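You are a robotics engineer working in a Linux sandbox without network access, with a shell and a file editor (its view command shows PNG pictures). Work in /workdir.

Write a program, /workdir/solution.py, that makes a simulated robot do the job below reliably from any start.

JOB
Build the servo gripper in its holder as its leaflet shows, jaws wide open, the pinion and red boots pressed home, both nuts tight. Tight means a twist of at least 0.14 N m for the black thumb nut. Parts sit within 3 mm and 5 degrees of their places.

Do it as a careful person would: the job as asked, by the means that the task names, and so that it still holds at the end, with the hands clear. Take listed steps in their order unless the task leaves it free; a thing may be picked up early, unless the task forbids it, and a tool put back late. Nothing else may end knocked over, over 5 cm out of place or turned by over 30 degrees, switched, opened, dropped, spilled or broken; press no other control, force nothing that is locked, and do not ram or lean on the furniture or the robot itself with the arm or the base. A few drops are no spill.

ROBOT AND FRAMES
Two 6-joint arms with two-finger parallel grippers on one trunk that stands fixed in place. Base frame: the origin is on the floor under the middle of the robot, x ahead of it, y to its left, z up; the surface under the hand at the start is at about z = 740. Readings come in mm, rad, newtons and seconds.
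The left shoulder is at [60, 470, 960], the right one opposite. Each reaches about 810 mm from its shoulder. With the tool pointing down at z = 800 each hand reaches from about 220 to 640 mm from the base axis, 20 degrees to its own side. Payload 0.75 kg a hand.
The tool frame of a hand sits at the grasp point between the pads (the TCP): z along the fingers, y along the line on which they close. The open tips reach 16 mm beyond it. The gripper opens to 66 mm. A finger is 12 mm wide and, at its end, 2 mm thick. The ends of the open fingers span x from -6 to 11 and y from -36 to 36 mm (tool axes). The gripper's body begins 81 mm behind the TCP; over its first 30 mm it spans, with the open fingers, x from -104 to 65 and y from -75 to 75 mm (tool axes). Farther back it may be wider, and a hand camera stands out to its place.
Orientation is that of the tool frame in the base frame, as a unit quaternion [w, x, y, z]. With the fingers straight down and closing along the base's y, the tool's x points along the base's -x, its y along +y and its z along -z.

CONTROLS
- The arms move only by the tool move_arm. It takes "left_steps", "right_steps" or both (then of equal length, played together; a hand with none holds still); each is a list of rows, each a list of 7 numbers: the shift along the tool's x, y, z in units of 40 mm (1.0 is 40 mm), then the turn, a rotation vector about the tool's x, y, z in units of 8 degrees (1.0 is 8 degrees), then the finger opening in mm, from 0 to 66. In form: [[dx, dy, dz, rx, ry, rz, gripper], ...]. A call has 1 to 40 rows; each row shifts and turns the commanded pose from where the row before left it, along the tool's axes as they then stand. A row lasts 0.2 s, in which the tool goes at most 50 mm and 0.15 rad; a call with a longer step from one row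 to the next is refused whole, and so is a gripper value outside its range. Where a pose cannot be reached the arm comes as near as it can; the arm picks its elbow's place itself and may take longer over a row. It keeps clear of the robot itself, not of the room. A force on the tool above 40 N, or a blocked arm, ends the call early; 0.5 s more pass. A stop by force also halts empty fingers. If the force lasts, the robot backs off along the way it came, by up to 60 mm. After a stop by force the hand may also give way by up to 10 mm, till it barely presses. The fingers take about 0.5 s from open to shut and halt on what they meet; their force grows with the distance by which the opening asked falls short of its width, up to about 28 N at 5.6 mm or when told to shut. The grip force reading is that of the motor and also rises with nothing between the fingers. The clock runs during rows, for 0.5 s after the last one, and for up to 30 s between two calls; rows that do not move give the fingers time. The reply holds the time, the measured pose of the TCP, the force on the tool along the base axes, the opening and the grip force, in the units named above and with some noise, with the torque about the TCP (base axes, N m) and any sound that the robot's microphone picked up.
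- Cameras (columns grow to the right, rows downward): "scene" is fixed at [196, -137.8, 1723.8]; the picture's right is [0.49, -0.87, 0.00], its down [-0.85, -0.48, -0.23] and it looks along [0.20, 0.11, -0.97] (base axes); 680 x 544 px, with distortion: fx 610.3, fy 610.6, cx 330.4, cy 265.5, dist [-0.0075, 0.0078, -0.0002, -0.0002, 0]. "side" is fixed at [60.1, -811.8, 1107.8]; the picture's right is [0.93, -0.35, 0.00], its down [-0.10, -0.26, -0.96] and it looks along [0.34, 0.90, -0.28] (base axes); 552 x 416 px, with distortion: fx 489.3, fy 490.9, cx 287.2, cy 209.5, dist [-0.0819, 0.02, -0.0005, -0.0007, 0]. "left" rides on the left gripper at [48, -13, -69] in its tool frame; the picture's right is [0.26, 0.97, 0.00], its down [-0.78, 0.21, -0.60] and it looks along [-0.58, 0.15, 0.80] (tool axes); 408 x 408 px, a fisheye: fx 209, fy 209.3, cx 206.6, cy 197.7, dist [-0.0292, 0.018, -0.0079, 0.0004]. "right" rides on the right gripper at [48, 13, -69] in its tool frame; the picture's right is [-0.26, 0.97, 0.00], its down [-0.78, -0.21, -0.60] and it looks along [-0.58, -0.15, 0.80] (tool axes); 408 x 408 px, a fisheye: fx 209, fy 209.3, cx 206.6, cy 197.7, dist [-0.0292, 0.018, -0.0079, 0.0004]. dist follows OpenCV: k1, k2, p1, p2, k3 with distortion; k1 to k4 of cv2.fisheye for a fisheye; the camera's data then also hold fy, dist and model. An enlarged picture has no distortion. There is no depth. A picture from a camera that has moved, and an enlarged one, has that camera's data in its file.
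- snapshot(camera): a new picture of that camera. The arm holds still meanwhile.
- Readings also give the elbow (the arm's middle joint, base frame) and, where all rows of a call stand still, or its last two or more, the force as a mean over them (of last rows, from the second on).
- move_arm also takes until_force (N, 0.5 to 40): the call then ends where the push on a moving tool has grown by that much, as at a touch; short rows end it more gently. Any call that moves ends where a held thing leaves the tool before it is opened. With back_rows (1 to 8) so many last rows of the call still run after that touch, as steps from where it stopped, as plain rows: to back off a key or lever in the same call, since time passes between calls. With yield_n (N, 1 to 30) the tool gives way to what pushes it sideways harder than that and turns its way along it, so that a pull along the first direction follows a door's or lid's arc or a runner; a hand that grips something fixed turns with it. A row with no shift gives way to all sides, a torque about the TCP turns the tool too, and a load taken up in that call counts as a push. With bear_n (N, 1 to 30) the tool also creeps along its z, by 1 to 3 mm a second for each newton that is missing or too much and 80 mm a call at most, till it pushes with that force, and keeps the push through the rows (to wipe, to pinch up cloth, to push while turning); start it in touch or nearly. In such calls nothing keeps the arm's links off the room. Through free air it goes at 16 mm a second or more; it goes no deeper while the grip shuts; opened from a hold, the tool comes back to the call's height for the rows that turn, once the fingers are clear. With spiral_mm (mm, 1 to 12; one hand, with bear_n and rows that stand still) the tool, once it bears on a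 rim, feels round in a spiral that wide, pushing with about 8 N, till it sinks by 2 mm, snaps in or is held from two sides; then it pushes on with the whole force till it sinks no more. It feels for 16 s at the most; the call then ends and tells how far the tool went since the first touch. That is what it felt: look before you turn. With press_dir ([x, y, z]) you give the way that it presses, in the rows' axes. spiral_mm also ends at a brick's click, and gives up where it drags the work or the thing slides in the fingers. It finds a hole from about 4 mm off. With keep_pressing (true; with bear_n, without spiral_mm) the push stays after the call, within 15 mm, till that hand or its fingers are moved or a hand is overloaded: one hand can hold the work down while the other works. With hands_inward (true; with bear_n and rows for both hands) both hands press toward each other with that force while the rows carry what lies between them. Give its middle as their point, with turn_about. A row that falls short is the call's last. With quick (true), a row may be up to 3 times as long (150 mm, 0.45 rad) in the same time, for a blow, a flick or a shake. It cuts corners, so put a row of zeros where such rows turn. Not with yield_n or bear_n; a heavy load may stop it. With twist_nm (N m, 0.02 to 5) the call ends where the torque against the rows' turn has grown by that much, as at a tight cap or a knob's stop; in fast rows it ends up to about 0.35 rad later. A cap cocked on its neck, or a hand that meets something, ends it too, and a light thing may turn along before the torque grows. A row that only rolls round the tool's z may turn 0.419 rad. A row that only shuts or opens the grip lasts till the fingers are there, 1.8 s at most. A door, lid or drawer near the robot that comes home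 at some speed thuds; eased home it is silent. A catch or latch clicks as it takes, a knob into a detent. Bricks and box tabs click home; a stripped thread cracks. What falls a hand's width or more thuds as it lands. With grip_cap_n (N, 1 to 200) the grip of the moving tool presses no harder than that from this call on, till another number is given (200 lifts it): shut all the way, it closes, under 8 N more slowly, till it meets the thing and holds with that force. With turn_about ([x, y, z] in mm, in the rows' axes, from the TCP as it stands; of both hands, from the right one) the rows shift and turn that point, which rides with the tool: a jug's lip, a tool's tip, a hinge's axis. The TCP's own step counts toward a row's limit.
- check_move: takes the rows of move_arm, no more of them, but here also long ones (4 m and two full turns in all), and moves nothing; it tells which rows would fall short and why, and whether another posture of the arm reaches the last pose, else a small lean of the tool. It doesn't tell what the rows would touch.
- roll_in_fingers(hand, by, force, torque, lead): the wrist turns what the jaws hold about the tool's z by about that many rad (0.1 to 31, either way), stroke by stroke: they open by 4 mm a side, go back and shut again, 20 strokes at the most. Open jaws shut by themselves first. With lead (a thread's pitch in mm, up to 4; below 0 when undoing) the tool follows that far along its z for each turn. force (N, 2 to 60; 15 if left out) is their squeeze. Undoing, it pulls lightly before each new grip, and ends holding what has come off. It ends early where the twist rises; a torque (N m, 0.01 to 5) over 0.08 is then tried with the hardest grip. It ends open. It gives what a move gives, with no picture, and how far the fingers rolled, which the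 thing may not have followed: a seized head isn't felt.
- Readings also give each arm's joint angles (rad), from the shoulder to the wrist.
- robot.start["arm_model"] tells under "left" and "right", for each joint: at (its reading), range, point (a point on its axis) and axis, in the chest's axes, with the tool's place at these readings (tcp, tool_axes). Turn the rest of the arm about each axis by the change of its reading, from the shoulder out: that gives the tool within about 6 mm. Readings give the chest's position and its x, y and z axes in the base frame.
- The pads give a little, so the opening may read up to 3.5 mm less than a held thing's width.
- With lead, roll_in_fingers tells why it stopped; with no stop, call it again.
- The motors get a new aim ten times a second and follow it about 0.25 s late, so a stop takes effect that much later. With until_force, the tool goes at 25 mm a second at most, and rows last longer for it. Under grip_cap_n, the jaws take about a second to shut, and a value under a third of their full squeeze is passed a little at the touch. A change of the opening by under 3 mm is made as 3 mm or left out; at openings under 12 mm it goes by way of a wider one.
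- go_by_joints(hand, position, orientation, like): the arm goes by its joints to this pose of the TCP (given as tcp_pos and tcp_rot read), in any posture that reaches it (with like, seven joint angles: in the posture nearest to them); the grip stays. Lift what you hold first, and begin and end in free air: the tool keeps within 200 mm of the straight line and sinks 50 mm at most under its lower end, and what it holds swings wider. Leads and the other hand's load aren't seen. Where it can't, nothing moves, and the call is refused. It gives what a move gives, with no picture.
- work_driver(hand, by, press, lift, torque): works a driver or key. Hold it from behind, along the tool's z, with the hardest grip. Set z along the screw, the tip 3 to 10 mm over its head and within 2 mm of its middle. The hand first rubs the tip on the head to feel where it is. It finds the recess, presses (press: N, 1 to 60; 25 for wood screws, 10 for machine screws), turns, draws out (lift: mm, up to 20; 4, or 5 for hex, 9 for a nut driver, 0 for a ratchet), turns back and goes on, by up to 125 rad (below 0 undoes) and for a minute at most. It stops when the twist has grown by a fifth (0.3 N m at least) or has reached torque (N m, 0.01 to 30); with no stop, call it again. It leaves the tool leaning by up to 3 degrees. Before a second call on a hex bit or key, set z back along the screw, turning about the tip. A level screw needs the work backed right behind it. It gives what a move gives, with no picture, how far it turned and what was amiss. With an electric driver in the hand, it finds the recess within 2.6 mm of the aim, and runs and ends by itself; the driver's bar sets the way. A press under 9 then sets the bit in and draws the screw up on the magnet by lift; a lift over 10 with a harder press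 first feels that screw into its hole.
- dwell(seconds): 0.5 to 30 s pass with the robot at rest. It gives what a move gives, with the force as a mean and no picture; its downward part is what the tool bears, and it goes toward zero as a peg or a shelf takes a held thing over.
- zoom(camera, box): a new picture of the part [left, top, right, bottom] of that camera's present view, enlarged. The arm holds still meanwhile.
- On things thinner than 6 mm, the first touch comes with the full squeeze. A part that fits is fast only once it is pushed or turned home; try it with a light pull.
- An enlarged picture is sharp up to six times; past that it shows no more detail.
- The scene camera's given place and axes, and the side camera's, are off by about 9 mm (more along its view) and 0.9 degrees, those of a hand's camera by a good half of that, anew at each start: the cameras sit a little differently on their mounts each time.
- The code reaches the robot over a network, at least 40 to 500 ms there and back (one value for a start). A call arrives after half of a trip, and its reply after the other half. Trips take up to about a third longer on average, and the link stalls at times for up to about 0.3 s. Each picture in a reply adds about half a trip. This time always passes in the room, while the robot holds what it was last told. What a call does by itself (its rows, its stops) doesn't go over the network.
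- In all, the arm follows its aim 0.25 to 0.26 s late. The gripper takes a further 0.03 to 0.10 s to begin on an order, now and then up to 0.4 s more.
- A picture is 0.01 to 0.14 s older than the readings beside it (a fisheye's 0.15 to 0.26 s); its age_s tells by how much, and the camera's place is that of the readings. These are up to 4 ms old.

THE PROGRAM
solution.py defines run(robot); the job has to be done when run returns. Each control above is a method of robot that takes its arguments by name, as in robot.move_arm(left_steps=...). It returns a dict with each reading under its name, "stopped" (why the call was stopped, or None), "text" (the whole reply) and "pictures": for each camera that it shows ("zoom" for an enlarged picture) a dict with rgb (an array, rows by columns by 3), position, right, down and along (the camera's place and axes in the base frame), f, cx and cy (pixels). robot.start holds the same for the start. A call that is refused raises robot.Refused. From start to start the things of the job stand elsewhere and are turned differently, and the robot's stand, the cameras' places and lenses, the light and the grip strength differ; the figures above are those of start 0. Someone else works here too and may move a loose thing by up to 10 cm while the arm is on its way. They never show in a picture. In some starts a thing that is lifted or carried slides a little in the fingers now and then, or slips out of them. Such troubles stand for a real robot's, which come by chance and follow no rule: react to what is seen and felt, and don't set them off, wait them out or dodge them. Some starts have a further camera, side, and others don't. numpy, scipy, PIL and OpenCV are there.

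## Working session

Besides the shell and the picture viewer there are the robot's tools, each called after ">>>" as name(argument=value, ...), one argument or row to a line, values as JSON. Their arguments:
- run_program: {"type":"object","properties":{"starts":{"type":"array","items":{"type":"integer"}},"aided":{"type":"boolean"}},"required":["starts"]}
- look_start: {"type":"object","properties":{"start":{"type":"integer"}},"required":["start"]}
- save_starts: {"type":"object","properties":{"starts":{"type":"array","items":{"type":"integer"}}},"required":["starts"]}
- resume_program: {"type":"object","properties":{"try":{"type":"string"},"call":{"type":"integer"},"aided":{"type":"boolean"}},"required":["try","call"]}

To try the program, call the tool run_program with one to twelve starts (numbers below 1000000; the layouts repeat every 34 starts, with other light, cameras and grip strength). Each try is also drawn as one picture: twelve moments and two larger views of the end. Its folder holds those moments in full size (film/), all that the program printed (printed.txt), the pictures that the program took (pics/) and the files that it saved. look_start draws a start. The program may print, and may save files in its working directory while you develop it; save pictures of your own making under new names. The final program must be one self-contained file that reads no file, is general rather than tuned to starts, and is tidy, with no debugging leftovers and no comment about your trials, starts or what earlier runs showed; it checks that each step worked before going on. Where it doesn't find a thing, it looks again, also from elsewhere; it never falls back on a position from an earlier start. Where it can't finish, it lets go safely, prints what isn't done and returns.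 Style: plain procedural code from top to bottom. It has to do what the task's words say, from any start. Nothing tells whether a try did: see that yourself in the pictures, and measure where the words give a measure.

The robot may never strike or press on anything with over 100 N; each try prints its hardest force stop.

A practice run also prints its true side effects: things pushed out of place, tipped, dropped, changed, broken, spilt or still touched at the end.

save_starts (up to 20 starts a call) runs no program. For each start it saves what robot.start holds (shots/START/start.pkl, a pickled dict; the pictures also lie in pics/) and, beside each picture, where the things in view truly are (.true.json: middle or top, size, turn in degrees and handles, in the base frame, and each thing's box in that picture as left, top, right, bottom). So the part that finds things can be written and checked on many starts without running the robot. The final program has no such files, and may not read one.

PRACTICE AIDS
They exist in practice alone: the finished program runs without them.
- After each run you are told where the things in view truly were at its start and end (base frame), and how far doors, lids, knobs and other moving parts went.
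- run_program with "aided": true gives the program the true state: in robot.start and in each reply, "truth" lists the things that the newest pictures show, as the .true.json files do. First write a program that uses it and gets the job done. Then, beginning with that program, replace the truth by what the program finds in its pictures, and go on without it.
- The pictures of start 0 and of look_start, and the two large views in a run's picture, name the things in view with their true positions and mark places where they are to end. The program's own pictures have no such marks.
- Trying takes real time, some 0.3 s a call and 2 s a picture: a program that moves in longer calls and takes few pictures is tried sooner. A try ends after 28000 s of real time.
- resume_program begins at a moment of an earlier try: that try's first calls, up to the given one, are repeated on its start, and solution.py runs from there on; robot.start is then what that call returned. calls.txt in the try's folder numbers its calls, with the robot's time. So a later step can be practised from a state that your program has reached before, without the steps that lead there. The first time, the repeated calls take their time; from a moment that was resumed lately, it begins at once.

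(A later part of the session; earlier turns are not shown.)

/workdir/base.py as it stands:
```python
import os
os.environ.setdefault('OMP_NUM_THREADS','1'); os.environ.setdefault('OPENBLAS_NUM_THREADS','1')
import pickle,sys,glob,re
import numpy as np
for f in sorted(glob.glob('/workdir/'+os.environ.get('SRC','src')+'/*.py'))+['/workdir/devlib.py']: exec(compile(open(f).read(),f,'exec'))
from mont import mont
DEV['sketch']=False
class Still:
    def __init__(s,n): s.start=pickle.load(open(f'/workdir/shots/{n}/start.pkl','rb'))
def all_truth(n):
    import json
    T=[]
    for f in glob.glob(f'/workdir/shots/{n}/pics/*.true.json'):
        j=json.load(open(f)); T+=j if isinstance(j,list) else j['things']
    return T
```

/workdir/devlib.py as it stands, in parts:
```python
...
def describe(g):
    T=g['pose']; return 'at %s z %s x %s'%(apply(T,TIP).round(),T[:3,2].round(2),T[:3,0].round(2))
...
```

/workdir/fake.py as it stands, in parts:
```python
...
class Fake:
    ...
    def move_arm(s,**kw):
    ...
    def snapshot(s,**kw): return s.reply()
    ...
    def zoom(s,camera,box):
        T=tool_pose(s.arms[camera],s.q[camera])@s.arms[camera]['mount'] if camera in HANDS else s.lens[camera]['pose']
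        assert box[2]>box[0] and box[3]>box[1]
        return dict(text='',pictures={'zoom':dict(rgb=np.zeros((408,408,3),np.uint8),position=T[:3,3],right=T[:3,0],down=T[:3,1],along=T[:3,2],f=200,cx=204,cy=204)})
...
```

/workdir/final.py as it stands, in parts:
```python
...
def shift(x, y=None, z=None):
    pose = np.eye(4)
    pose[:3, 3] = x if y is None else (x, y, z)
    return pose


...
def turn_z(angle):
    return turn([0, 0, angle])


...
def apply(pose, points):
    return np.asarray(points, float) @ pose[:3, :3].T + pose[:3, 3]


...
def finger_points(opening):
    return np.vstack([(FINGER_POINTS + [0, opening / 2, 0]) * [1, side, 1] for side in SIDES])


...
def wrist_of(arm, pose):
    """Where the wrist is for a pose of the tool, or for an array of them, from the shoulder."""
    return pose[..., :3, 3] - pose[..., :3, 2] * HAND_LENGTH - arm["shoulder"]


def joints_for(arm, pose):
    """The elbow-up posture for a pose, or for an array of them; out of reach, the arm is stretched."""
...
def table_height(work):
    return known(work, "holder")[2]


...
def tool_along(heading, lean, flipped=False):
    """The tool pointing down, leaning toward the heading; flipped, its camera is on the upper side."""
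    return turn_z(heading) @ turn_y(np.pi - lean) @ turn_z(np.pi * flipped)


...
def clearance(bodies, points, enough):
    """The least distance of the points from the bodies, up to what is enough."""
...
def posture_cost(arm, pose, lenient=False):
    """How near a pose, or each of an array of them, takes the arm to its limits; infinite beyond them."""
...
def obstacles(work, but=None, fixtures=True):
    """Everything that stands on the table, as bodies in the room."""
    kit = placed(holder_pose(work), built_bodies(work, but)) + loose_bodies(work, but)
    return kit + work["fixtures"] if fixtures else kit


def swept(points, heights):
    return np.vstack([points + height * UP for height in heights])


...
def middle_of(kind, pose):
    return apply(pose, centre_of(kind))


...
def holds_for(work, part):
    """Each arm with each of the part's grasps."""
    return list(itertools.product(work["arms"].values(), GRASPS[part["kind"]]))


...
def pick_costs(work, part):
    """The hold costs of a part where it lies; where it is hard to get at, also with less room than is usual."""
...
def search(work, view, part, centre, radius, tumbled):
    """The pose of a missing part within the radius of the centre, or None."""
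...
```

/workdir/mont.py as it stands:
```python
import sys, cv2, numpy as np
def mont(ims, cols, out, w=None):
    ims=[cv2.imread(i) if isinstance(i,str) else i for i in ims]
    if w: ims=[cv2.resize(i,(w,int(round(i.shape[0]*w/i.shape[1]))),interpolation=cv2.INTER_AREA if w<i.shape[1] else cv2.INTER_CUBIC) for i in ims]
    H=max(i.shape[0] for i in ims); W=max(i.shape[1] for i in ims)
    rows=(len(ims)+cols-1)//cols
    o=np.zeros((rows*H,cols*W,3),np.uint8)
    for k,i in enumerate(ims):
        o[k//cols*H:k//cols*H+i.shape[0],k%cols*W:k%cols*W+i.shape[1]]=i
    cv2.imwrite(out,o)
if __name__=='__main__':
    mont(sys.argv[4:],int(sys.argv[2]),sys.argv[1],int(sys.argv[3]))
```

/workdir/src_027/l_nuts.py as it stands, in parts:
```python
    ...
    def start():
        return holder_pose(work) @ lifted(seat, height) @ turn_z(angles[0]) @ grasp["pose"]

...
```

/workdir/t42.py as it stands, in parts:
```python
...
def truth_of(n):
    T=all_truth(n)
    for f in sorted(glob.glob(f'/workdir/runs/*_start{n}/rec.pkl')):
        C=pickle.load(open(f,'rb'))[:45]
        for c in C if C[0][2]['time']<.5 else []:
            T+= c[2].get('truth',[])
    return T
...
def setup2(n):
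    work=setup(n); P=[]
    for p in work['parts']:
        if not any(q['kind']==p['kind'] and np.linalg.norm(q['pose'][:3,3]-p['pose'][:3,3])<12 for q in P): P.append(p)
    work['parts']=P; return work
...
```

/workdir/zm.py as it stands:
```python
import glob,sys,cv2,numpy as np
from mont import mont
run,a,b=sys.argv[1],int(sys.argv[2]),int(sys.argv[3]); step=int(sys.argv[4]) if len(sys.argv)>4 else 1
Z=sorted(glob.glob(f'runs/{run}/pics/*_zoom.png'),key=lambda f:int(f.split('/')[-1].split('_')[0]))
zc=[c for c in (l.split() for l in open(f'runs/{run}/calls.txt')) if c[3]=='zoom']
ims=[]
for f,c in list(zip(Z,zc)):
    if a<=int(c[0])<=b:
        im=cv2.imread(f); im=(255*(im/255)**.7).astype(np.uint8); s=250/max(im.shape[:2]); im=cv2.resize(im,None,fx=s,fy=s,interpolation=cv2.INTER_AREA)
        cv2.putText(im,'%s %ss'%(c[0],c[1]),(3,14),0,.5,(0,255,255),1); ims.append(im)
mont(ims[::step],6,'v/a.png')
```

>>> resume_program(
  try="039_start31",
  call=598,
  aided=true,
)

```text
start 31: the program ran to its end; ended at 996 s after 8 calls; force stops 0; side effects: claw nut is still touched; picture: runs/040_start31/film.png
truly, at the start (base frame, mm): gripper servo middle [602.0, 114.0, 761.0], turned 82.0 degrees; guide plate middle [450.0, 167.0, 746.0], turned -108.0 degrees; gripper cover middle [419.0, -69.0, 744.0], turned -103.0 degrees; rack jaw middle [419.0, -141.0, 765.0], turned 154.0 degrees; rack jaw middle [319.0, 190.0, 765.0], turned 2.0 degrees; pinion middle [325.0, 44.0, 752.0], turned 110.0 degrees; finger boot middle [300.0, -145.0, 749.0], turned -115.0 degrees; black thumb nut middle [299.0, -89.0, 748.0], turned -168.0 degrees; finger boot middle [375.0, 43.0, 749.0], turned -44.0 degrees; black thumb nut middle [607.0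, -58.0, 748.0], turned 105.0 degrees; battery middle [328.0, -225.0, 747.0], turned -86.0 degrees; battery middle [286.0, -225.0, 747.0], turned -93.0 degrees; yellow gear motor middle [405.0, -225.0, 751.0], turned -90.0 degrees; gripper housing middle [485.0, 45.0, 778.0], turned -90.0 degrees; rover wheel middle [406.0, -305.0, 771.0], turned 0.0 degrees; bumper middle [303.0, -335.0, 749.0], turned -96.0 degrees
truly, at the end (base frame, mm): gripper servo middle [485.0, 35.0, 769.0], turned -91.0 degrees; guide plate middle [486.0, 45.0, 792.0], turned -91.0 degrees; gripper cover middle [484.0, 45.0, 802.0], turned -91.0 degrees; rack jaw middle [492.0, 32.0, 814.0], turned -91.0 degrees; rack jaw middle [480.0, 57.0, 814.0], turned 89.0 degrees; pinion middle [485.0, 45.0, 798.0], turned 104.0 degrees; finger boot middle [300.0, -145.0, 749.0], turned -115.0 degrees; black thumb nut middle [518.0, 45.0, 814.0], turned -170.0 degrees; finger boot middle [375.0, 43.0, 749.0], turned -44.0 degrees; black thumb nut middle [458.0, 47.0, 821.0], turned 69.0 degrees; gripper housing middle [485.0, 45.0, 778.0], turned -91.0 degrees; leaflet middle [741.0, 35.0, 873.0], turned -90.0 degrees; yellow gear motor middle [405.0, -225.0, 751.0], turned -90.0 degrees; battery middle [328.0, -225.0, 747.0], turned -86.0 degrees; controller deck middle [546.0, -246.0, 750.0], turned -93.0 degrees; battery middle [286.0, -225.0, 747.0], turned -93.0 degrees
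time: 991.5
left_tcp_pos: [292.2, 470.4, 1030.6]
left_tcp_rot: [0.014, -0.005, 1.0, -0.01]
left_wrist_force: [3.2, -0.2, 1.4]
left_torque: [0.04, 0.0, 0.01]
left_opening: 65.5
left_grasp_force: 0.0
left_joint angles: [-0.019, -0.435, 0.0, 2.094, 0.021, 1.454, -0.012]
left_elbow: [-12.0, 469.0, 1257.0]
right_tcp_pos: [451.0, 45.6, 837.4]
right_tcp_rot: [0.322, 0.062, 0.945, -0.004]
right_wrist_force: [-7.8, -16.4, 2.7]
right_torque: [0.11, -0.05, 0.07]
right_opening: 20.3
right_grasp_force: 32.7
right_joint angles: [1.096, 1.1, 0.0, 0.632, -0.646, 1.206, 1.401]
right_elbow: [193.9, -208.1, 1043.1]
right joints allow a turn about the tool's z of: [1.571, -4.363]
chest position: [0.1, -0.0, 960.1]
chest axes: [[1.0, 0.0, 0.0], [0.0, 1.0, 0.0], [0.0, 0.0, 1.0]]
a [('black thu', [518.0, 45.0, 814.0], -170.0, 0, [806.0, 822.0]), ('black thu', [458.0, 47.0, 821.0], 69.0, 1, [812.0, 829.0])] 
0.0 [5.8, -0.6, 1.8]
b [('black thu', [518.0, 45.0, 814.0], -170.0, 0, [806.0, 822.0]), ('black thu', [458.0, 47.0, 821.0], 69.0, 1, [812.0, 829.0])] 
29.0 [0.6, -0.8, 0.3]
c [('black thu', [518.0, 45.0, 814.0], -170.0, 0, [806.0, 822.0]), ('black thu', [458.0, 47.0, 821.0], 69.0, 1, [812.0, 829.0])]
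```

```bash
cd /workdir; cat > solution.py <<'E'
import numpy as np, cv2
def show(robot,tag):
    r=robot.snapshot(camera='right'); cv2.imwrite(tag+'.png',r['pictures']['right']['rgb'][...,::-1])
    print(tag,[(t['name'][:9],t['centre'],t['yaw'],t['tilt'],t['foot_top_z']) for t in r['truth'] if 'nut' in t['name'] or 'rack' in t['name']])
    p=robot.start['pictures'].get('side') or robot.snapshot(camera='side')['pictures']['side']
    d=np.array([460,45,820])-p['position']; u=p['cx']+p['f']*(d@p['right'])/(d@p['along']); v=p['cy']+p['f']*(d@p['down'])/(d@p['along'])
    z=robot.zoom(camera='side',box=[u-40,v-40,u+40,v+40]); cv2.imwrite(tag+'_s.png',z['pictures']['zoom']['rgb'][...,::-1])
def run(robot):
    s=robot.start
    print([l for l in s['text'].split('\n') if l.startswith('right')])
    show(robot,'a')
    r=robot.move_arm(right_steps=[[0,0,0,0,0,0,0]]*2); print(r['right_opening'],r['right_wrist_force'],r['right_tcp_pos'])
    r=robot.move_arm(right_steps=[[0,0,0,0,0,0,28.5]]); print(r['right_opening'],r['right_wrist_force'],r['right_tcp_pos'])
    show(robot,'c')
E
```

```text
(no output)
```

>>> resume_program(
  try="039_start31",
  call=598,
  aided=true,
)

```text
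start 31: the program ran to its end; ended at 995 s after 8 calls; force stops 0; side effects: none; picture: runs/041_start31/film.png
truly, at the start (base frame, mm): gripper servo middle [602.0, 114.0, 761.0], turned 82.0 degrees; guide plate middle [450.0, 167.0, 746.0], turned -108.0 degrees; gripper cover middle [419.0, -69.0, 744.0], turned -103.0 degrees; rack jaw middle [419.0, -141.0, 765.0], turned 154.0 degrees; rack jaw middle [319.0, 190.0, 765.0], turned 2.0 degrees; pinion middle [325.0, 44.0, 752.0], turned 110.0 degrees; finger boot middle [300.0, -145.0, 749.0], turned -115.0 degrees; black thumb nut middle [299.0, -89.0, 748.0], turned -168.0 degrees; finger boot middle [375.0, 43.0, 749.0], turned -44.0 degrees; black thumb nut middle [607.0, -58.0, 748.0], turned 105.0 degrees; battery middle [328.0, -225.0, 747.0], turned -86.0 degrees; battery middle [286.0, -225.0, 747.0], turned -93.0 degrees; yellow gear motor middle [405.0, -225.0, 751.0], turned -90.0 degrees; gripper housing middle [485.0, 45.0, 778.0], turned -90.0 degrees; rover wheel middle [406.0, -305.0, 771.0], turned 0.0 degrees; bumper middle [303.0, -335.0, 749.0], turned -96.0 degrees
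truly, at the end (base frame, mm): guide plate middle [486.0, 45.0, 792.0], turned -91.0 degrees; gripper cover middle [484.0, 45.0, 802.0], turned -91.0 degrees; rack jaw middle [492.0, 32.0, 814.0], turned -91.0 degrees; rack jaw middle [480.0, 57.0, 814.0], turned 89.0 degrees; pinion middle [485.0, 45.0, 798.0], turned 104.0 degrees; finger boot middle [300.0, -145.0, 749.0], turned -115.0 degrees; black thumb nut middle [518.0, 45.0, 814.0], turned -170.0 degrees; finger boot middle [375.0, 43.0, 749.0], turned -44.0 degrees; black thumb nut middle [490.0, 62.0, 817.0], turned 133.0 degrees; gripper housing middle [485.0, 45.0, 778.0], turned -91.0 degrees; leaflet middle [741.0, 35.0, 873.0], turned -90.0 degrees; yellow gear motor middle [405.0, -225.0, 751.0], turned -90.0 degrees; battery middle [328.0, -225.0, 747.0], turned -86.0 degrees; controller deck middle [546.0, -246.0, 750.0], turned -93.0 degrees; battery middle [286.0, -225.0, 747.0], turned -93.0 degrees; rover wheel middle [406.0, -305.0, 771.0], turned 0.0 degrees
['right_tcp_pos: [451.0, 45.6, 837.4]', 'right_tcp_rot: [0.322, 0.062, 0.945, -0.004]', 'right_wrist_force: [-7.8, -16.4, 2.7]', 'right_torque: [0.11, -0.05, 0.07]', 'right_opening: 20.3', 'right_grasp_force: 32.7', 'right_joint angles: [1.096, 1.1, 0.0, 0.632, -0.646, 1.206, 1.401]', 'right_elbow: [193.9, -208.1, 1043.1]', "right joints allow a turn about the tool's z of: [1.571, -4.363]"]
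a [('rack jaw', [492.0, 32.0, 814.0], -91.0, 0, [789.0, 839.0]), ('rack jaw', [480.0, 57.0, 814.0], 89.0, 0, [789.0, 839.0]), ('black thu', [518.0, 45.0, 814.0], -170.0, 0, [806.0, 822.0]), ('black thu', [458.0, 47.0, 821.0], 69.0, 1, [812.0, 829.0])]
20.3 [-7.8, -17.4, 3.5] [451.0, 45.7, 837.4]
28.3 [-9.6, -19.4, 0.6] [449.8, 45.9, 835.6]
c [('rack jaw', [492.0, 32.0, 814.0], -91.0, 0, [789.0, 839.0]), ('rack jaw', [480.0, 57.0, 814.0], 89.0, 0, [789.0, 839.0]), ('black thu', [518.0, 45.0, 814.0], -170.0, 0, [806.0, 822.0]), ('black thu', [477.0, 61.0, 817.0], 103.0, 89, [804.0, 829.0])]
```

>>> resume_program(
  try="039_start31",
  call=595,
  aided=true,
)

```text
start 31: the program ran to its end; ended at 993 s after 8 calls; force stops 0; side effects: none; picture: runs/042_start31/film.png
truly, at the start (base frame, mm): gripper servo middle [602.0, 114.0, 761.0], turned 82.0 degrees; guide plate middle [450.0, 167.0, 746.0], turned -108.0 degrees; gripper cover middle [419.0, -69.0, 744.0], turned -103.0 degrees; rack jaw middle [419.0, -141.0, 765.0], turned 154.0 degrees; rack jaw middle [319.0, 190.0, 765.0], turned 2.0 degrees; pinion middle [325.0, 44.0, 752.0], turned 110.0 degrees; finger boot middle [300.0, -145.0, 749.0], turned -115.0 degrees; black thumb nut middle [299.0, -89.0, 748.0], turned -168.0 degrees; finger boot middle [375.0, 43.0, 749.0], turned -44.0 degrees; black thumb nut middle [607.0, -58.0, 748.0], turned 105.0 degrees; battery middle [328.0, -225.0, 747.0], turned -86.0 degrees; battery middle [286.0, -225.0, 747.0], turned -93.0 degrees; yellow gear motor middle [405.0, -225.0, 751.0], turned -90.0 degrees; gripper housing middle [485.0, 45.0, 778.0], turned -90.0 degrees; rover wheel middle [406.0, -305.0, 771.0], turned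 0.0 degrees; bumper middle [303.0, -335.0, 749.0], turned -96.0 degrees
truly, at the end (base frame, mm): gripper servo middle [485.0, 35.0, 769.0], turned -91.0 degrees; guide plate middle [486.0, 45.0, 792.0], turned -91.0 degrees; gripper cover middle [484.0, 45.0, 802.0], turned -91.0 degrees; rack jaw middle [492.0, 32.0, 814.0], turned -91.0 degrees; rack jaw middle [480.0, 57.0, 814.0], turned 89.0 degrees; pinion middle [485.0, 45.0, 798.0], turned 104.0 degrees; finger boot middle [300.0, -145.0, 749.0], turned -115.0 degrees; black thumb nut middle [518.0, 45.0, 814.0], turned -170.0 degrees; finger boot middle [375.0, 43.0, 749.0], turned -44.0 degrees; black thumb nut middle [277.0, 242.0, 751.0], turned -154.0 degrees; gripper housing middle [485.0, 45.0, 778.0], turned -91.0 degrees; leaflet middle [741.0, 35.0, 873.0], turned -90.0 degrees; yellow gear motor middle [405.0, -225.0, 751.0], turned -90.0 degrees; battery middle [328.0, -225.0, 747.0], turned -86.0 degrees; controller deck middle [546.0, -246.0, 750.0], turned -93.0 degrees; battery middle [286.0, -225.0, 747.0], turned -93.0 degrees
['right_tcp_pos: [452.5, 42.6, 840.1]', 'right_tcp_rot: [0.271, -0.406, 0.861, 0.144]', 'right_wrist_force: [-2.8, -2.8, 6.4]', 'right_torque: [-0.01, -0.09, 0.0]', 'right_opening: 20.3', 'right_grasp_force: 32.7', 'right_joint angles: [0.915, 0.798, 0.0, 1.201, 0.014, 0.52, 0.023]', 'right_elbow: [215.9, -267.1, 1127.1]', "right joints allow a turn about the tool's z of: [2.967, -2.967]"]
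a [('rack jaw', [492.0, 32.0, 814.0], -91.0, 0, [789.0, 839.0]), ('rack jaw', [480.0, 57.0, 814.0], 89.0, 0, [789.0, 839.0]), ('black thu', [518.0, 45.0, 814.0], -170.0, 0, [806.0, 822.0]), ('black thu', [455.0, 48.0, 820.0], 128.0, 2, [812.0, 829.0])]
20.3 [-3.0, -2.8, 6.7] [452.5, 42.6, 840.1]
28.3 [2.6, 2.3, -0.2] [452.7, 42.5, 840.2]
c [('rack jaw', [492.0, 32.0, 814.0], -91.0, 0, [789.0, 839.0]), ('rack jaw', [480.0, 57.0, 814.0], 89.0, 0, [789.0, 839.0]), ('black thu', [518.0, 45.0, 814.0], -170.0, 0, [806.0, 822.0]), ('black thu', [391.0, 134.0, 758.0], -96.0, 17, [746.0, 769.0])]
```

```bash
cd /workdir; cat > t89.py <<'E'
import glob,re,numpy as np
for f in sorted(glob.glob('runs/03[357]_*/log.txt')):
    L=open(f).read().split('\n'); H=None; out=[]
    for i,l in enumerate(L):
        m=re.search(r'STEP pinion \[\(\[([-\d.]+), ([-\d.]+)',l)
        if m: H=np.array([float(m[1]),float(m[2])])
        if 'start thread' in l:
            T=eval(l[l.index('[('):]) if '[(' in l else []
            T=[t for t in T if t[3][0]>808]
            pk=[x for x in L[i-12:i] if ' peck ' in x]
            st=[x for x in L[i:i+3] if 'started' in x]
            nxt=[x for x in L[i:i+16] if 'FAILED' in x or 'SLIPPED' in x]
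            if T:
                d=np.array(T[0][0][:2])-H; d[0]=abs(d[0])-33
                out.append('%s t%d z%d est%s F%s %s'%(d,T[0][2],T[0][3][0],re.findall(r'\[(.*?)\]',pk[-1])[0].split()[:3] if pk else '',re.findall(r'\[(.*?)\]',st[0])[0] if st else '','FAIL' if nxt else ''))
    print(f[5:17],*out,sep=' | ')
E
python3 t89.py | tr -d "'," | cut -c1-260; grep -A22 -m1 "plan nut" runs/037_start106/log.txt >/dev/null; n=$(grep -n -m1 "start thread" runs/037_start106/log.txt | cut -d: -f1); sed -n "$((n-22)),$((n+3))p" runs/037_start106/log.txt | cut -c1-170
```

```text
033_start6/l
035_start35/ | [ 0. -1.] t0 z812 est[-0.2 1. -2.3] F10. 10. -3.  | [-1.  0.] t0 z812 est[-0. -0.3 -3.2] F9. 9. -2. 
035_start40/ | [1. 0.] t0 z812 est[-1.1 -0. -2.4] F9. 9. -2.  | [ 0. -2.] t0 z812 est[0.5 0.3 -2.1] F8. -11. -2. 
035_start46/ | [0. 0.] t1 z812 est[0.4 1.5 -2.] F11. 9. -1.  | [0. 0.] t0 z812 est[-0.1 -0.1 -1.6] F10. 9. 2. 
035_start48/ | [2. 0.] t1 z812 est[0.2 0.2 -2.] F-18. 13. 2.  | [-2.  0.] t0 z812 est[0.8 0.1 -1.] F4. -5. -2. 
035_start69/ | [0. 1.] t0 z812 est[-0.3 0.8 -2.9] F14. 13. -2.  | [0. 1.] t0 z812 est[-0.3 0.2 -2.5] F8. 10. -2. 
035_start71/ | [0. 1.] t1 z812 est[-0.4 0.9 -2.4] F-21. 10. 4.  | [1. 1.] t0 z812 est[1.1 0.2 -0.8] F-19. 14. 4. 
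035_start74/ | [-1. -1.] t0 z812 est[-0.8 0.1 -0.4] F11. 11. -2.  | [ 0. -2.] t0 z812 est[0.9 0.3 -0.4] F6. -10. -2. 
035_start77/ | [0. 1.] t0 z812 est[0.4 0.9 -1.3] F-16. -17. 3.  | [0. 1.] t0 z812 est[0.2 0.2 -3.3] F8. 8. -2. 
035_start80/ | [2. 1.] t0 z812 est[1.1 0.1 -1.9] F-14. -15. 6.  | [-2.  1.] t0 z812 est[0.6 0.6 2.8] F11. 12. 1. 
035_start82/ | [1. 0.] t0 z812 est[-0.5 0.7 -2.1] F-17. 11. 3.  | [0. 0.] t0 z812 est[-0. -0.5 -2.6] F6. -8. -4. 
035_start84/ | [0. 0.] t1 z812 est[0.1 1.2 -1.1] F9. 7. -0.  | [ 1. -1.] t0 z812 est[0.6 -1.1 -1.8] F-17. 16. 3. 
035_start87/ | [0. 1.] t1 z812 est[0.4 1.6 -2.] F-15. -14. 6.  | [0. 0.] t0 z812 est[0.6 -0.2 -2.] F-6. 5. 5. 
037_start102 | [0. 1.] t1 z812 est[0.6 0.1 -2.] F-17. -19. 4.  | [1. 0.] t0 z812 est[0.5 -0.3 -1.3] F-13. -15. 4. 
037_start104 | [0. 0.] t1 z812 est[0. 1.6 -2.1] F13. 11. -1.  | [0. 0.] t0 z812 est[0.7 -0.4 -3.1] F-3. -3. 9. 
037_start106 | [1. 0.] t1 z812 est[0.1 2.4 -2.5] F16. 11. -2.  | [1. 1.] t0 z812 est[0.1 -0.4 -1.7] F-15. -18. 5. 
037_start107 | [-1.  0.] t0 z812 est[-0.3 0.4 -1.5] F16. -14. -2.  | [ 0. -1.] t0 z812 est[1.8 -0.2 -0.9] F9. -9. -4. 
037_start109 | [0. 1.] t1 z812 est[-0.7 0.9 -2.6] F12. 7. -1.  | [0. 1.] t0 z812 est[0.2 -0.8 -2.9] F10. 9. -1. 
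037_start110 | [-1. -1.] t0 z812 est[0.4 -0.2 -2.] F-16. 9. 5.  | [ 0. -2.] t0 z812 est[1. 0.6 -2.5] F6. -6. -0. 
037_start112
037_start113 | [ 1. -1.] t0 z812 est[-0.1 -0.2 -1.8] F-16. 13. 4.  | [0. 0.] t0 z812 est[-0.1 -0.3 -2.8] F9. -12. -2. 
037_start115 | [0. 1.] t0 z812 est[0.6 -0.5 -1.7] F-11. -12. 2.  | [0. 1.] t0 z812 est[-0.4 0.4 -1.9] F-13. -16. 9. 
037_start117 | [-1.  0.] t0 z812 est[0.2 0.6 -1.7] F12. 9. -3.  | [ 0. -2.] t0 z812 est[1.4 -0.3 -0.7] F3. -7. 2. 
037_start119 | [-1.  0.] t0 z812 est[1.6 0.6 -1.9] F-16. 12. 2.  | [0. 1.] t0 z812 est[-0.5 -0.3 -1.7] F-11. -21. 5. 
037_start120 | [-1.  1.] t3 z812 est[-1.2 0.2 -0.4] F14. 11. -4.  | [-2.  2.] t5 z811 est[-1.9 1.4 -1.1] F-11. -16. 4. FAIL | [0. 0.] t0 z812 est[0.5 0.1 -1.] F-5. -6. 4. 
429 603 part nut True [0.7 0.5 0. 0. 0. 0. ]
431 605 sink 14 [-1.2 -0.3 -0.7] [-3. -4. 4.]
432 606 sink 5 [-1. -0.6 0.2] [-1. -2. 4.]
433 607 sink 0 [0.3 -0.3 0.4] [-4. -3. 3.]
434 607 refine right found 0.37 n 84 surprise 0.0 [0.1 -0.2 0.1 -0. 0. 0. ]
434 607 part nut True [0. -0.1 0. 0. 0. 0. ]
435 608 gripped 20.5 21.4 [([335.0, -107.0, 748.0], -160.0, 0, [740.0, 756.0]), ([301.0, -42.0, 748.0], -118.0, 0, [740.0, 756.0])]
435 608 slip [-0.2 -0.2 -1.1 0.4 -0.1 0.4]
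437 610 in hand found 0.35 n 75 [0.2 0.2 0.4 -0.8 2.9 -0.5]
440 616 in hand found 0.35 n 76 [-0.2 -0.1 0.3 -0.2 0.3 -0.1]
441 616 refine right found 0.57 n 254 surprise 1.9 [-1. 1. 0.4 0.1 0.2 -0.2]
442 618 sink 11 [-1.8 -0.3 0.1] [-17. -14. 1.]
443 618 in hand found 0.32 n 76 [0.1 0.1 -0.3 -0.4 0.1 -0.2]
444 618 refine right found 0.62 n 239 surprise 0.9 [-0.4 -0.1 -0.1 0. 0.1 -0.1]
445 619 sink 5 [-1.1 -0.9 0.2] [-10. -8. 1.]
445 619  aim [-0.28 -0.29] [0.3 0.5 0.1] h 4.8
446 620  aim [0.05 -0.27] [0.3 -0. 0.6] h 4.3
447 621 peck (0, 0) 3.5 [0.1 0.3 -1.8 -0.2 -0.3 -0.6] [5. 3. 6.]
448 622 peck (0, 0) 6.0 [0. 0.4 -1.8 -0.3 -0.3 -0.6] [-13. -10. 5.]
449 628 peck (0, 0) None [0.1 2.4 -2.5 -0.1 0. -0.5] [-10. -8. 6.]
451 628 in hand found 0.33 n 75 [0.2 0.1 -0.7 0.2 0.2 0.1]
452 628 refine right found 0.53 n 253 surprise 2.3 [-0.1 1.1 0.3 -0. -0.1 0.2]
452 628 start thread [0. -20.] [([570.0, -5.0, 820.0], 133.0, 1, [812.0, 828.0]), ([301.0, -42.0, 748.0], -118.0, 0, [740.0, 756.0])]
453 630 started [16. 11. -2.] [-0.06 0.24 0.03] [([570.0, -4.0, 820.0], 114.0, 1, [812.0, 828.0]), ([301.0, -42.0, 748.0], -118.0, 0, [740.0, 756.0])]
455 632 opened [0. 0. 0.] [3. 3. -2.]
459 634 refine right found 0.66 n 296 surprise 1.3 [-0.2 0.5 0. -0.1 0. 0. ]
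```

>>> save_starts(
  starts=[20,21,22,23,24,25,26,27,28,29,30,31],
)

```text
shots/20: start.pkl, pics/000_scene.true.json, pics/000_right.true.json, pics/000_left.true.json, pics/000_side.true.json
shots/21: start.pkl, pics/000_scene.true.json, pics/000_right.true.json, pics/000_left.true.json, pics/000_side.true.json
shots/22: start.pkl, pics/000_scene.true.json, pics/000_right.true.json, pics/000_left.true.json, pics/000_side.true.json
shots/23: start.pkl, pics/000_scene.true.json, pics/000_right.true.json, pics/000_left.true.json, pics/000_side.true.json
shots/24: start.pkl, pics/000_scene.true.json, pics/000_right.true.json, pics/000_left.true.json, pics/000_side.true.json
shots/25: start.pkl, pics/000_scene.true.json, pics/000_right.true.json, pics/000_left.true.json, pics/000_side.true.json
shots/26: start.pkl, pics/000_scene.true.json, pics/000_right.true.json, pics/000_left.true.json, pics/000_side.true.json
shots/27: start.pkl, pics/000_scene.true.json, pics/000_right.true.json, pics/000_left.true.json, pics/000_side.true.json
shots/28: start.pkl, pics/000_scene.true.json, pics/000_right.true.json, pics/000_left.true.json, pics/000_side.true.json
shots/29: start.pkl, pics/000_scene.true.json, pics/000_right.true.json, pics/000_left.true.json, pics/000_side.true.json
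shots/30: start.pkl, pics/000_scene.true.json, pics/000_right.true.json, pics/000_left.true.json, pics/000_side.true.json
shots/31: start.pkl, pics/000_scene.true.json, pics/000_right.true.json, pics/000_left.true.json, pics/000_side.true.json
```

View /workdir/runs/039_start26/film.png

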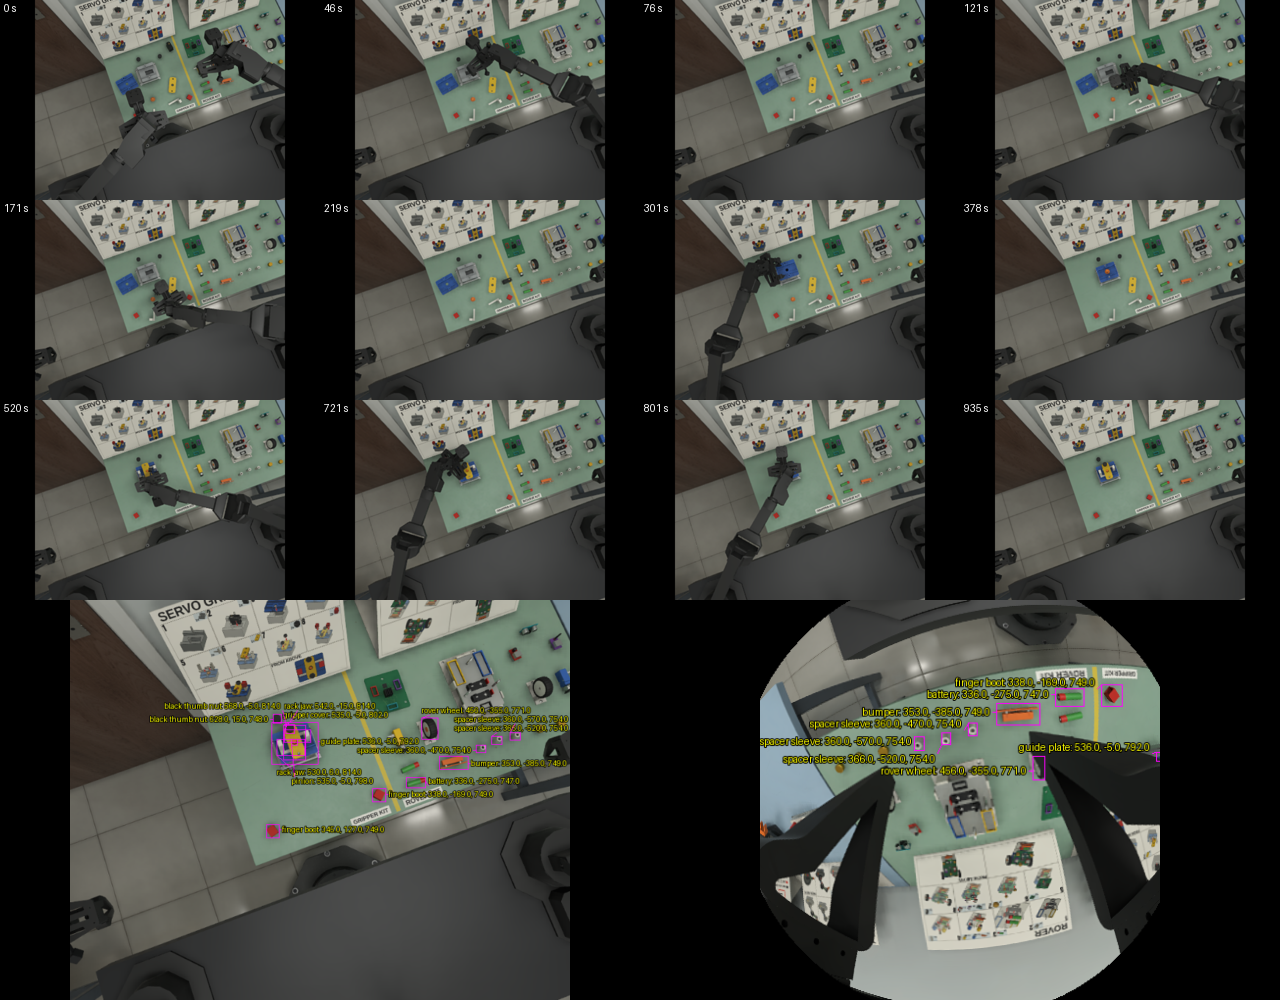

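```bash
cd /workdir; cat t33.py | head -30; cat > t90.py <<'E'
from t42 import *
work=setup2(26)
print([(p['kind'],middle_of(p['kind'],p['pose'])[:2].round()) for p in work['parts']])
part=dict(kind='nut',state='loose',pose=shift(628,15,740))
work['parts']=[p for p in work['parts'] if np.linalg.norm(p['pose'][:2,3]-[628,15])>10]+[part]
print(pick_costs(work,part).min())
bodies=obstacles(work,but=part); rows=[]
for arm,g in holds_for(work,part):
    tools=part['pose']@TURNS['nut']@g['pose']; PC=posture_cost(arm,tools,True)
    for tool,pc in zip(tools,PC):
        if not np.isfinite(pc): continue
        over=apply(tool,HAND_CORNERS)[:,2].min()-table_height(work)
        if over<5: continue
        f=swept(apply(tool,finger_points(g['width']+7)),(0,5,11,25))
        if f[:,2].min()<table_height(work): continue
        fr=clearance(bodies,f,5); hr=clearance(bodies,swept(apply(tool,HAND_POINTS),(0,30)),25)
        rows.append((min(hr,fr*5),hr,fr,float(pc),over,np.linalg.norm(wrist_of(arm,tool)),f[:,2].min()-table_height(work),arm['hand'],g['use'],describe(dict(pose=tool))))
for r in sorted(rows,reverse=True)[:12]: print(np.round(r[1:7],1),*r[7:])
E
python3 t90.py;  python3 zm.py 039_start26 40 130 2
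```

```text
from base import *
import time
W=pickle.load(open('/workdir/runs/026_start14/state_51.pkl','rb'))
def setup(n):
    T=all_truth(n)
    work=start_work(Still(n)); work.setdefault('shunned',[]); survey_truth(work,T)
    d=work['estimate'][:2]-W['estimate'][:2]
    work['mat room']=cv2.warpAffine(W['mat room'],np.float32([[1,0,d[1]/2],[0,1,d[0]/2]]),W['mat room'].shape[::-1])
    work['fixtures']=[(s,shift(*d,0)@p) for s,p in W['fixtures']]
    return work
if __name__=='__main__':
  DEV['log']=open('/dev/null','w')
  for n in map(int,sys.argv[1:]):
    work=setup(n); out=[]; t0=time.time()
    for kind,seat in STEPS:
        c=[p for p in work['parts'] if p['kind']==kind and p['state']=='loose']
        if not c: work['parts'].append(dict(kind=kind,state='built',seat=seat)); out.append(kind+':-'); continue
        s=kind+':'
        for it in range(5):
            P=[(plan(work,p,holder_pose(work)@seat),p) for p in c]; P=[x for x in P if x[0]]
            if not P: s+='NONE'; p=c[0]; break
            r,p=min(P,key=lambda x:x[0][0]); s+='%s%.0f%s'%(r[1]['hand'][0].upper(),r[0],r[2]['use'][0] if r[2]['use']!='build' else '')
            if r[3] is None: break
            p['pose']=r[3]; s+='>'
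        out.append(s); p.update(state='built',seat=seat)
    print(n,work['estimate'][:2],' '.join(out),'%.0fs'%(time.time()-t0),flush=True)Traceback (most recent call last):
  File "/workdir/t90.py", line 2, in <module>
    work=setup2(26)
  File "/workdir/t42.py", line 13, in setup2
    work=setup(n); P=[]
  File "/workdir/t33.py", line 6, in setup
    work=start_work(Still(n)); work.setdefault('shunned',[]); survey_truth(work,T)
                                                              ~~~~~~~~~~~~^^^^^^^^
  File "/workdir/devlib.py", line 59, in survey_truth
    t=[t for t in T if t['name']=='gripper housing'][0]
      ~~~~~~~~~~~~~~~~~~~~~~~~~~~~~~~~~~~~~~~~~~~~~~^^^
IndexError: list index out of range
```

```bash
cd /workdir; cat > t90.py <<'E'
from t42 import *
def layout26():
    T=[dict(name=n,centre=[x,y,0],yaw=a) for n,x,y,a in (('gripper housing',535,-5,-90),('gripper servo',632,-168,-171),('guide plate',522,118,-80),('gripper cover',432,-109,-115),('rack jaw',320,47,159),('rack jaw',336,-85,-80),('pinion',396,16,86),('finger boot',345,127,-165),('black thumb nut',604,-100,170),('finger boot',338,-169,-139),('black thumb nut',628,15,-116))]
    t33.all_truth=lambda n:T
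    return setup2(26)
if __name__=='__main__':
  work=layout26()
  part=work['parts'][-1]
  print(pick_costs(work,part).min())
  for label,bodies in (('all',obstacles(work,but=part)),('no plate',[b for b in obstacles(work,but=part) if b[0] is not SHAPES['plate']])):
    rows=[]; print(label)
    for arm,g in holds_for(work,part):
        tools=part['pose']@TURNS['nut']@g['pose']; PC=posture_cost(arm,tools,True)
        for tool,pc in zip(tools,PC):
            if not np.isfinite(pc): continue
            over=apply(tool,HAND_CORNERS)[:,2].min()-table_height(work)
            if over<5: continue
            f=swept(apply(tool,finger_points(g['width']+7)),(0,5,11,25))
            if f[:,2].min()<table_height(work): continue
            fr=clearance(bodies,f,5); hr=clearance(bodies,swept(apply(tool,HAND_POINTS),(0,30)),25)
            rows.append((min(hr,fr*5),hr,fr,float(pc),over,np.linalg.norm(wrist_of(arm,tool)),f[:,2].min()-table_height(work),arm['hand'],g['use'],describe(dict(pose=tool))))
    for r in sorted(rows,reverse=True)[:6]: print(np.round(r[1:7],1),*r[7:])
E
python3 t90.py
```

```text
inf
all
[  0.7  -4.5   4.1  11.3 579.3   7. ] left build at [628.  15. 752.] z [ 0.43 -0.64 -0.64] x [-0.36  0.53 -0.77]
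[  1.4  -4.7   4.8   9.4 580.9   5.2] left move at [629.  14. 750.] z [ 0.43 -0.64 -0.64] x [-0.36  0.53 -0.77]
[  1.4  -4.7   4.8   9.4 580.9   5.2] left move at [629.  14. 750.] z [ 0.43 -0.64 -0.64] x [-0.36  0.53 -0.77]
[  0.3  -5.1   4.8   6.9 576.3   7. ] left build at [628.  15. 751.] z [ 0.53 -0.46 -0.71] x [ 0.53 -0.46  0.71]
[  7.2  -5.1   3.9  19.2 581.6   7. ] left build at [628.  15. 751.] z [ 0.53 -0.46 -0.71] x [-0.53  0.46 -0.71]
[ -3.9  -5.1   5.3  19.2 586.    7. ] left build at [628.  15. 751.] z [ 0.64 -0.31 -0.71] x [-0.64  0.31 -0.71]
no plate
[ 11.7  -4.5   4.1  11.3 579.3   7. ] left build at [628.  15. 752.] z [ 0.43 -0.64 -0.64] x [-0.36  0.53 -0.77]
[  9.8  -4.7   4.8   9.4 580.9   5.2] left move at [629.  14. 750.] z [ 0.43 -0.64 -0.64] x [-0.36  0.53 -0.77]
[  9.8  -4.7   4.8   9.4 580.9   5.2] left move at [629.  14. 750.] z [ 0.43 -0.64 -0.64] x [-0.36  0.53 -0.77]
[ 12.8  -5.1   4.8   6.9 576.3   7. ] left build at [628.  15. 751.] z [ 0.53 -0.46 -0.71] x [ 0.53 -0.46  0.71]
[  8.2  -5.1   3.9  19.2 581.6   7. ] left build at [628.  15. 751.] z [ 0.53 -0.46 -0.71] x [-0.53  0.46 -0.71]
[ -3.9  -5.1   5.3  19.2 586.    7. ] left build at [628.  15. 751.] z [ 0.64 -0.31 -0.71] x [-0.64  0.31 -0.71]
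```

View /workdir/v/a.png

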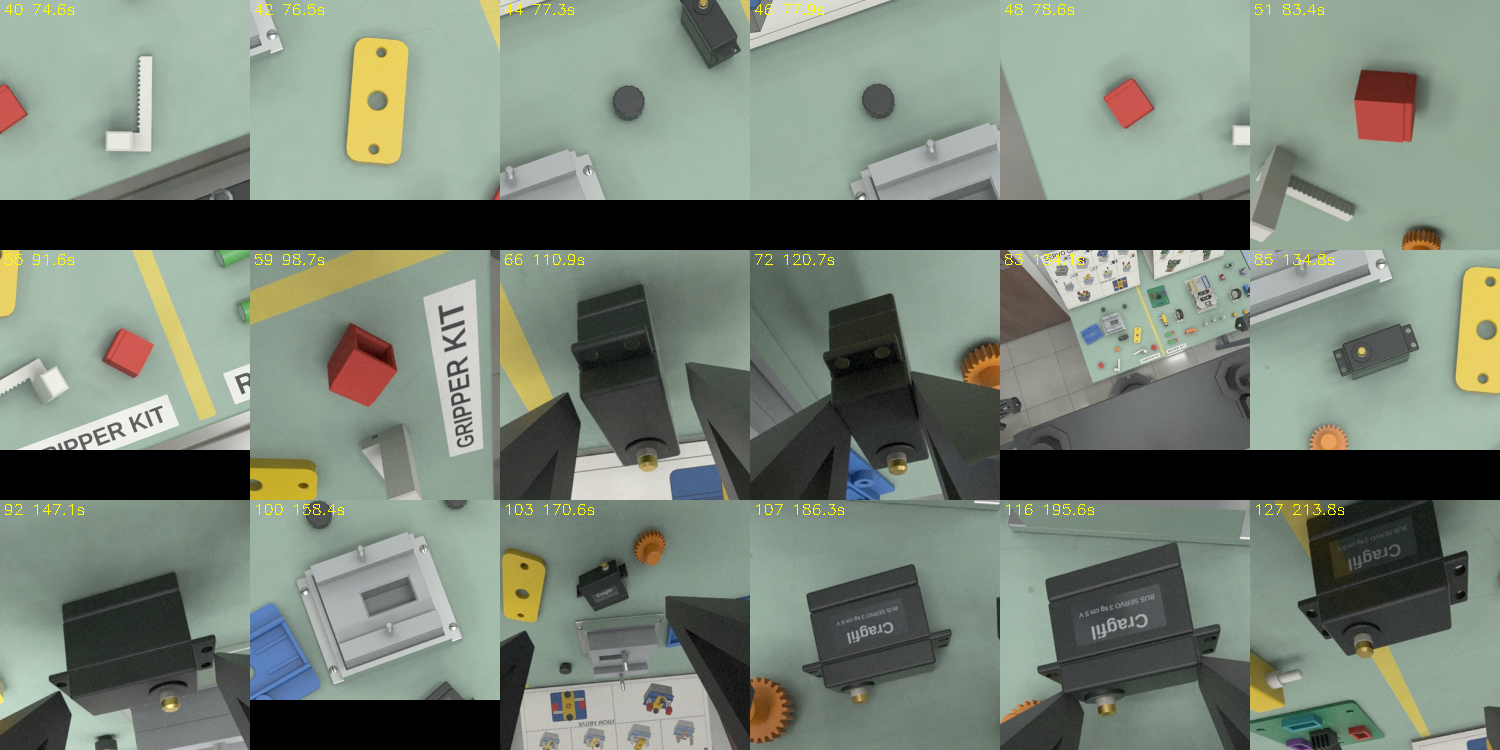

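```bash
cd /workdir; cat > t91.py <<'E'
from t90 import *
work=layout26(); part=work['parts'][-1]; arm=work['arms']['left']; print(arm['limits'].T)
bodies=[b for b in obstacles(work,but=part) if b[0] is not SHAPES['plate']]
plate=[b for b in obstacles(work,but=part) if b[0] is SHAPES['plate']]
rows=[]
for z in (10,12.5):
 for roll in range(-60,61,10):
  best=[]
  for h in range(-85,-20,3):
    for lean in np.arange(30,62,2.5):
      for fl in (0,180):
        tool=shift(628,15,740+z)@tool_along(h*DEG,lean*DEG)@turn_z((roll+fl)*DEG)@shift(-TIP)
        pc=posture_cost(arm,tool,True)
        if not np.isfinite(pc): continue
        over=apply(tool,HAND_CORNERS)[:,2].min()-740
        if over<6: continue
        tilt=np.arcsin(abs(tool[2,1])); w=21.4*np.cos(tilt)+8*np.sin(tilt)
        f=apply(tool,finger_points(w+7))
        if f[:,2].min()<740.5: continue
        fr=clearance(bodies,f,10); hr=clearance(bodies,apply(tool,HAND_POINTS),25)
        best.append((min(fr,hr/2),fr,hr,clearance(plate,apply(tool,HAND_POINTS),25),over,float(pc),np.linalg.norm(wrist_of(arm,tool)),joints_for(arm,tool)[1]*10,h,lean,fl,tilt/DEG))
  if best: print(z,roll,np.round(max(best)[1:],1))
E
python3 t91.py
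```

```text
[[-3.05 -1.82  0.03 -3.05 -1.83 -3.05]
 [ 3.05  1.22  3.11  3.05  2.2   3.05]]
10 -30 [ -0.8  13.7   2.1  14.1   4.4 583.8  12.  -46.   42.5 180.   19.7]
10 -20 [ -4.1   3.4   7.2  11.2   4.2 583.2  12.  -34.   42.5 180.   13.4]
10 -10 [ -4.1   8.4   0.8   7.1   3.1 572.   11.6 -46.   50.    0.    7.6]
10 0 [ -3.8  10.8   3.4   9.7   5.  581.7  12.1 -58.   50.    0.    0. ]
10 10 [ -2.6  12.8   3.1   7.1   4.8 581.4  12.1 -58.   50.    0.    7.6]
10 20 [ -4.8   9.    9.4  14.5   4.7 584.1  12.  -49.   45.    0.   14. ]
10 30 [ -4.3  10.3  11.4  10.6   4.7 582.5  12.1 -55.   47.5   0.   21.6]
12.5 -60 [  7.    9.9   5.4  17.4   3.7 578.6  11.9 -55.   47.5 180.   39.7]
12.5 -50 [  5.   11.1  11.   23.    4.7 583.6  12.  -55.   45.  180.   32.8]
12.5 -40 [  3.1  10.6   9.7  21.7   4.6 585.   12.  -49.   42.5 180.   25.7]
12.5 -30 [  2.1   2.9   9.6  21.6   5.2 587.4  12.1 -40.   42.5   0.   19.7]
12.5 -20 [ -2.8   0.1   9.2  21.2   5.3 587.6  12.1 -40.   42.5   0.   13.4]
12.5 -10 [ -3.1  19.8   1.9   6.5   4.7 583.6  12.1 -55.   45.  180.    7.1]
12.5 0 [ -3.6  17.8   5.   14.6   4.6 585.   12.  -49.   42.5 180.    0. ]
12.5 10 [ -1.6  15.3   5.6   9.6   4.5 581.1  12.  -58.   50.    0.    7.6]
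12.5 20 [ -1.2  13.5   3.2   7.2   5.  584.5  12.1 -55.   45.  180.   14. ]
12.5 30 [ -3.4  13.3  13.4   8.9   4.3 580.3  12.  -58.   50.    0.   22.5]
12.5 40 [ -3.4  13.4  15.9  10.8   4.1 579.8  12.  -58.   50.    0.   29.5]
12.5 50 [ -3.1  20.8   8.9  14.2   4.  579.4  12.  -58.   50.    0.   35.9]
12.5 60 [ -1.9  25.    8.5  20.5   4.9 583.8  12.1 -58.   47.5   0.   39.7]
```

```bash
cd /workdir; cat > t92.py <<'E'
from t42 import *
import matplotlib; 
E
cat > t92.py <<'E'
from t42 import *
R=[]
for n in range(32):
    T=truth_of(n); h=[t for t in T if t['name']=='gripper housing']
    H=np.array(h[0]['centre'][:2]) if h else np.array([535,-5.])
    S={(NAMES[t['name']],*t['centre'][:2]) for t in T if NAMES.get(t['name'],'holder')!='holder'}
    for k,x,y in S: R.append((min(np.hypot(x-60,y-s) for s in(470,-470)),n,k,x,y,*H))
    print(n,H,end='; ')
print()
for r in sorted(R,reverse=True)[:22]: print('%.0f'%r[0],*r[1:5],'rel',r[3]-r[5],r[4]-r[6],'hx',r[5])
R=np.array([r[3:] for r in R]); d=R[:,:2]-R[:,2:]
for hx in(485,535,585):
    m=R[:,2]==hx
    if m.any(): print(hx,m.sum(),d[m].min(0),d[m].max(0))
E
python3 t92.py; grep -n "limits" src/*.py | cut -c1-170
```

```text
0 [485. -55.]; 1 [485.  -5.]; 2 [485.  -5.]; 3 [535.  95.]; 4 [535.  -5.]; 5 [485. 145.]; 6 [485.  -5.]; 7 [535. -55.]; 8 [485.  45.]; 9 [485. -55.]; 10 [485.  45.]; 11 [485.  45.]; 12 [485. -55.]; 13 [485. -55.]; 14 [485.  95.]; 15 [485. -55.]; 16 [535. -55.]; 17 [485.  45.]; 18 [535. -55.]; 19 [585.  -5.]; 20 [485. -55.]; 21 [485. -55.]; 22 [485.  95.]; 23 [485.  45.]; 24 [485.  45.]; 25 [485.  95.]; 26 [535.  -5.]; 27 [485.  45.]; 28 [535.  -5.]; 29 [485. -55.]; 30 [485.  45.]; 31 [485.  45.]; 
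743 7 rack 646.0 -13.0 rel 111.0 42.0 hx 535.0
728 26 nut 628.0 15.0 rel 93.0 20.0 hx 535.0
720 19 pinion 681.0 -106.0 rel 96.0 -101.0 hx 585.0
714 28 pinion 627.0 -36.0 rel 92.0 -31.0 hx 535.0
704 4 nut 641.0 -72.0 rel 106.0 -67.0 hx 535.0
699 14 pinion 593.0 -17.0 rel 108.0 -112.0 hx 485.0
697 28 nut 646.0 -93.0 rel 111.0 -88.0 hx 535.0
695 11 servo 588.0 18.0 rel 103.0 -27.0 hx 485.0
695 20 boot 578.0 7.0 rel 93.0 62.0 hx 485.0
694 6 boot 583.0 14.0 rel 98.0 19.0 hx 485.0
691 3 plate 597.0 -35.0 rel 62.0 -130.0 hx 535.0
690 10 cover 595.0 35.0 rel 110.0 -10.0 hx 485.0
687 10 nut 597.0 -42.0 rel 112.0 -87.0 hx 485.0
686 1 rack 572.0 13.0 rel 87.0 18.0 hx 485.0
685 31 nut 607.0 -58.0 rel 122.0 -103.0 hx 485.0
681 19 plate 653.0 136.0 rel 68.0 141.0 hx 585.0
679 0 nut 594.0 -50.0 rel 109.0 5.0 hx 485.0
675 30 servo 583.0 43.0 rel 98.0 -2.0 hx 485.0
673 17 rack 577.0 39.0 rel 92.0 -6.0 hx 485.0
672 24 boot 586.0 -52.0 rel 101.0 -97.0 hx 485.0
668 12 nut 569.0 -37.0 rel 84.0 18.0 hx 485.0
666 15 servo 574.0 47.0 rel 89.0 102.0 hx 485.0
485 259 [-240. -215.] [123. 201.]
535 70 [-231. -209.] [112. 161.]
585 10 [-207. -179.] [ 96. 168.]
src/f_calibration.py:42:               "limits": np.delete(model["range"], 2, axis=0), "grip": start[hand + "_opening"],
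src/h_planning.py:113:    """How near a pose, or each of an array of them, takes the arm to its limits; infinite beyond them."""
src/h_planning.py:116:    room = (np.minimum(joints - arm["limits"][:, 0], arm["limits"][:, 1] - joints) / LIMIT_MARGINS).min(axis=-1)
```

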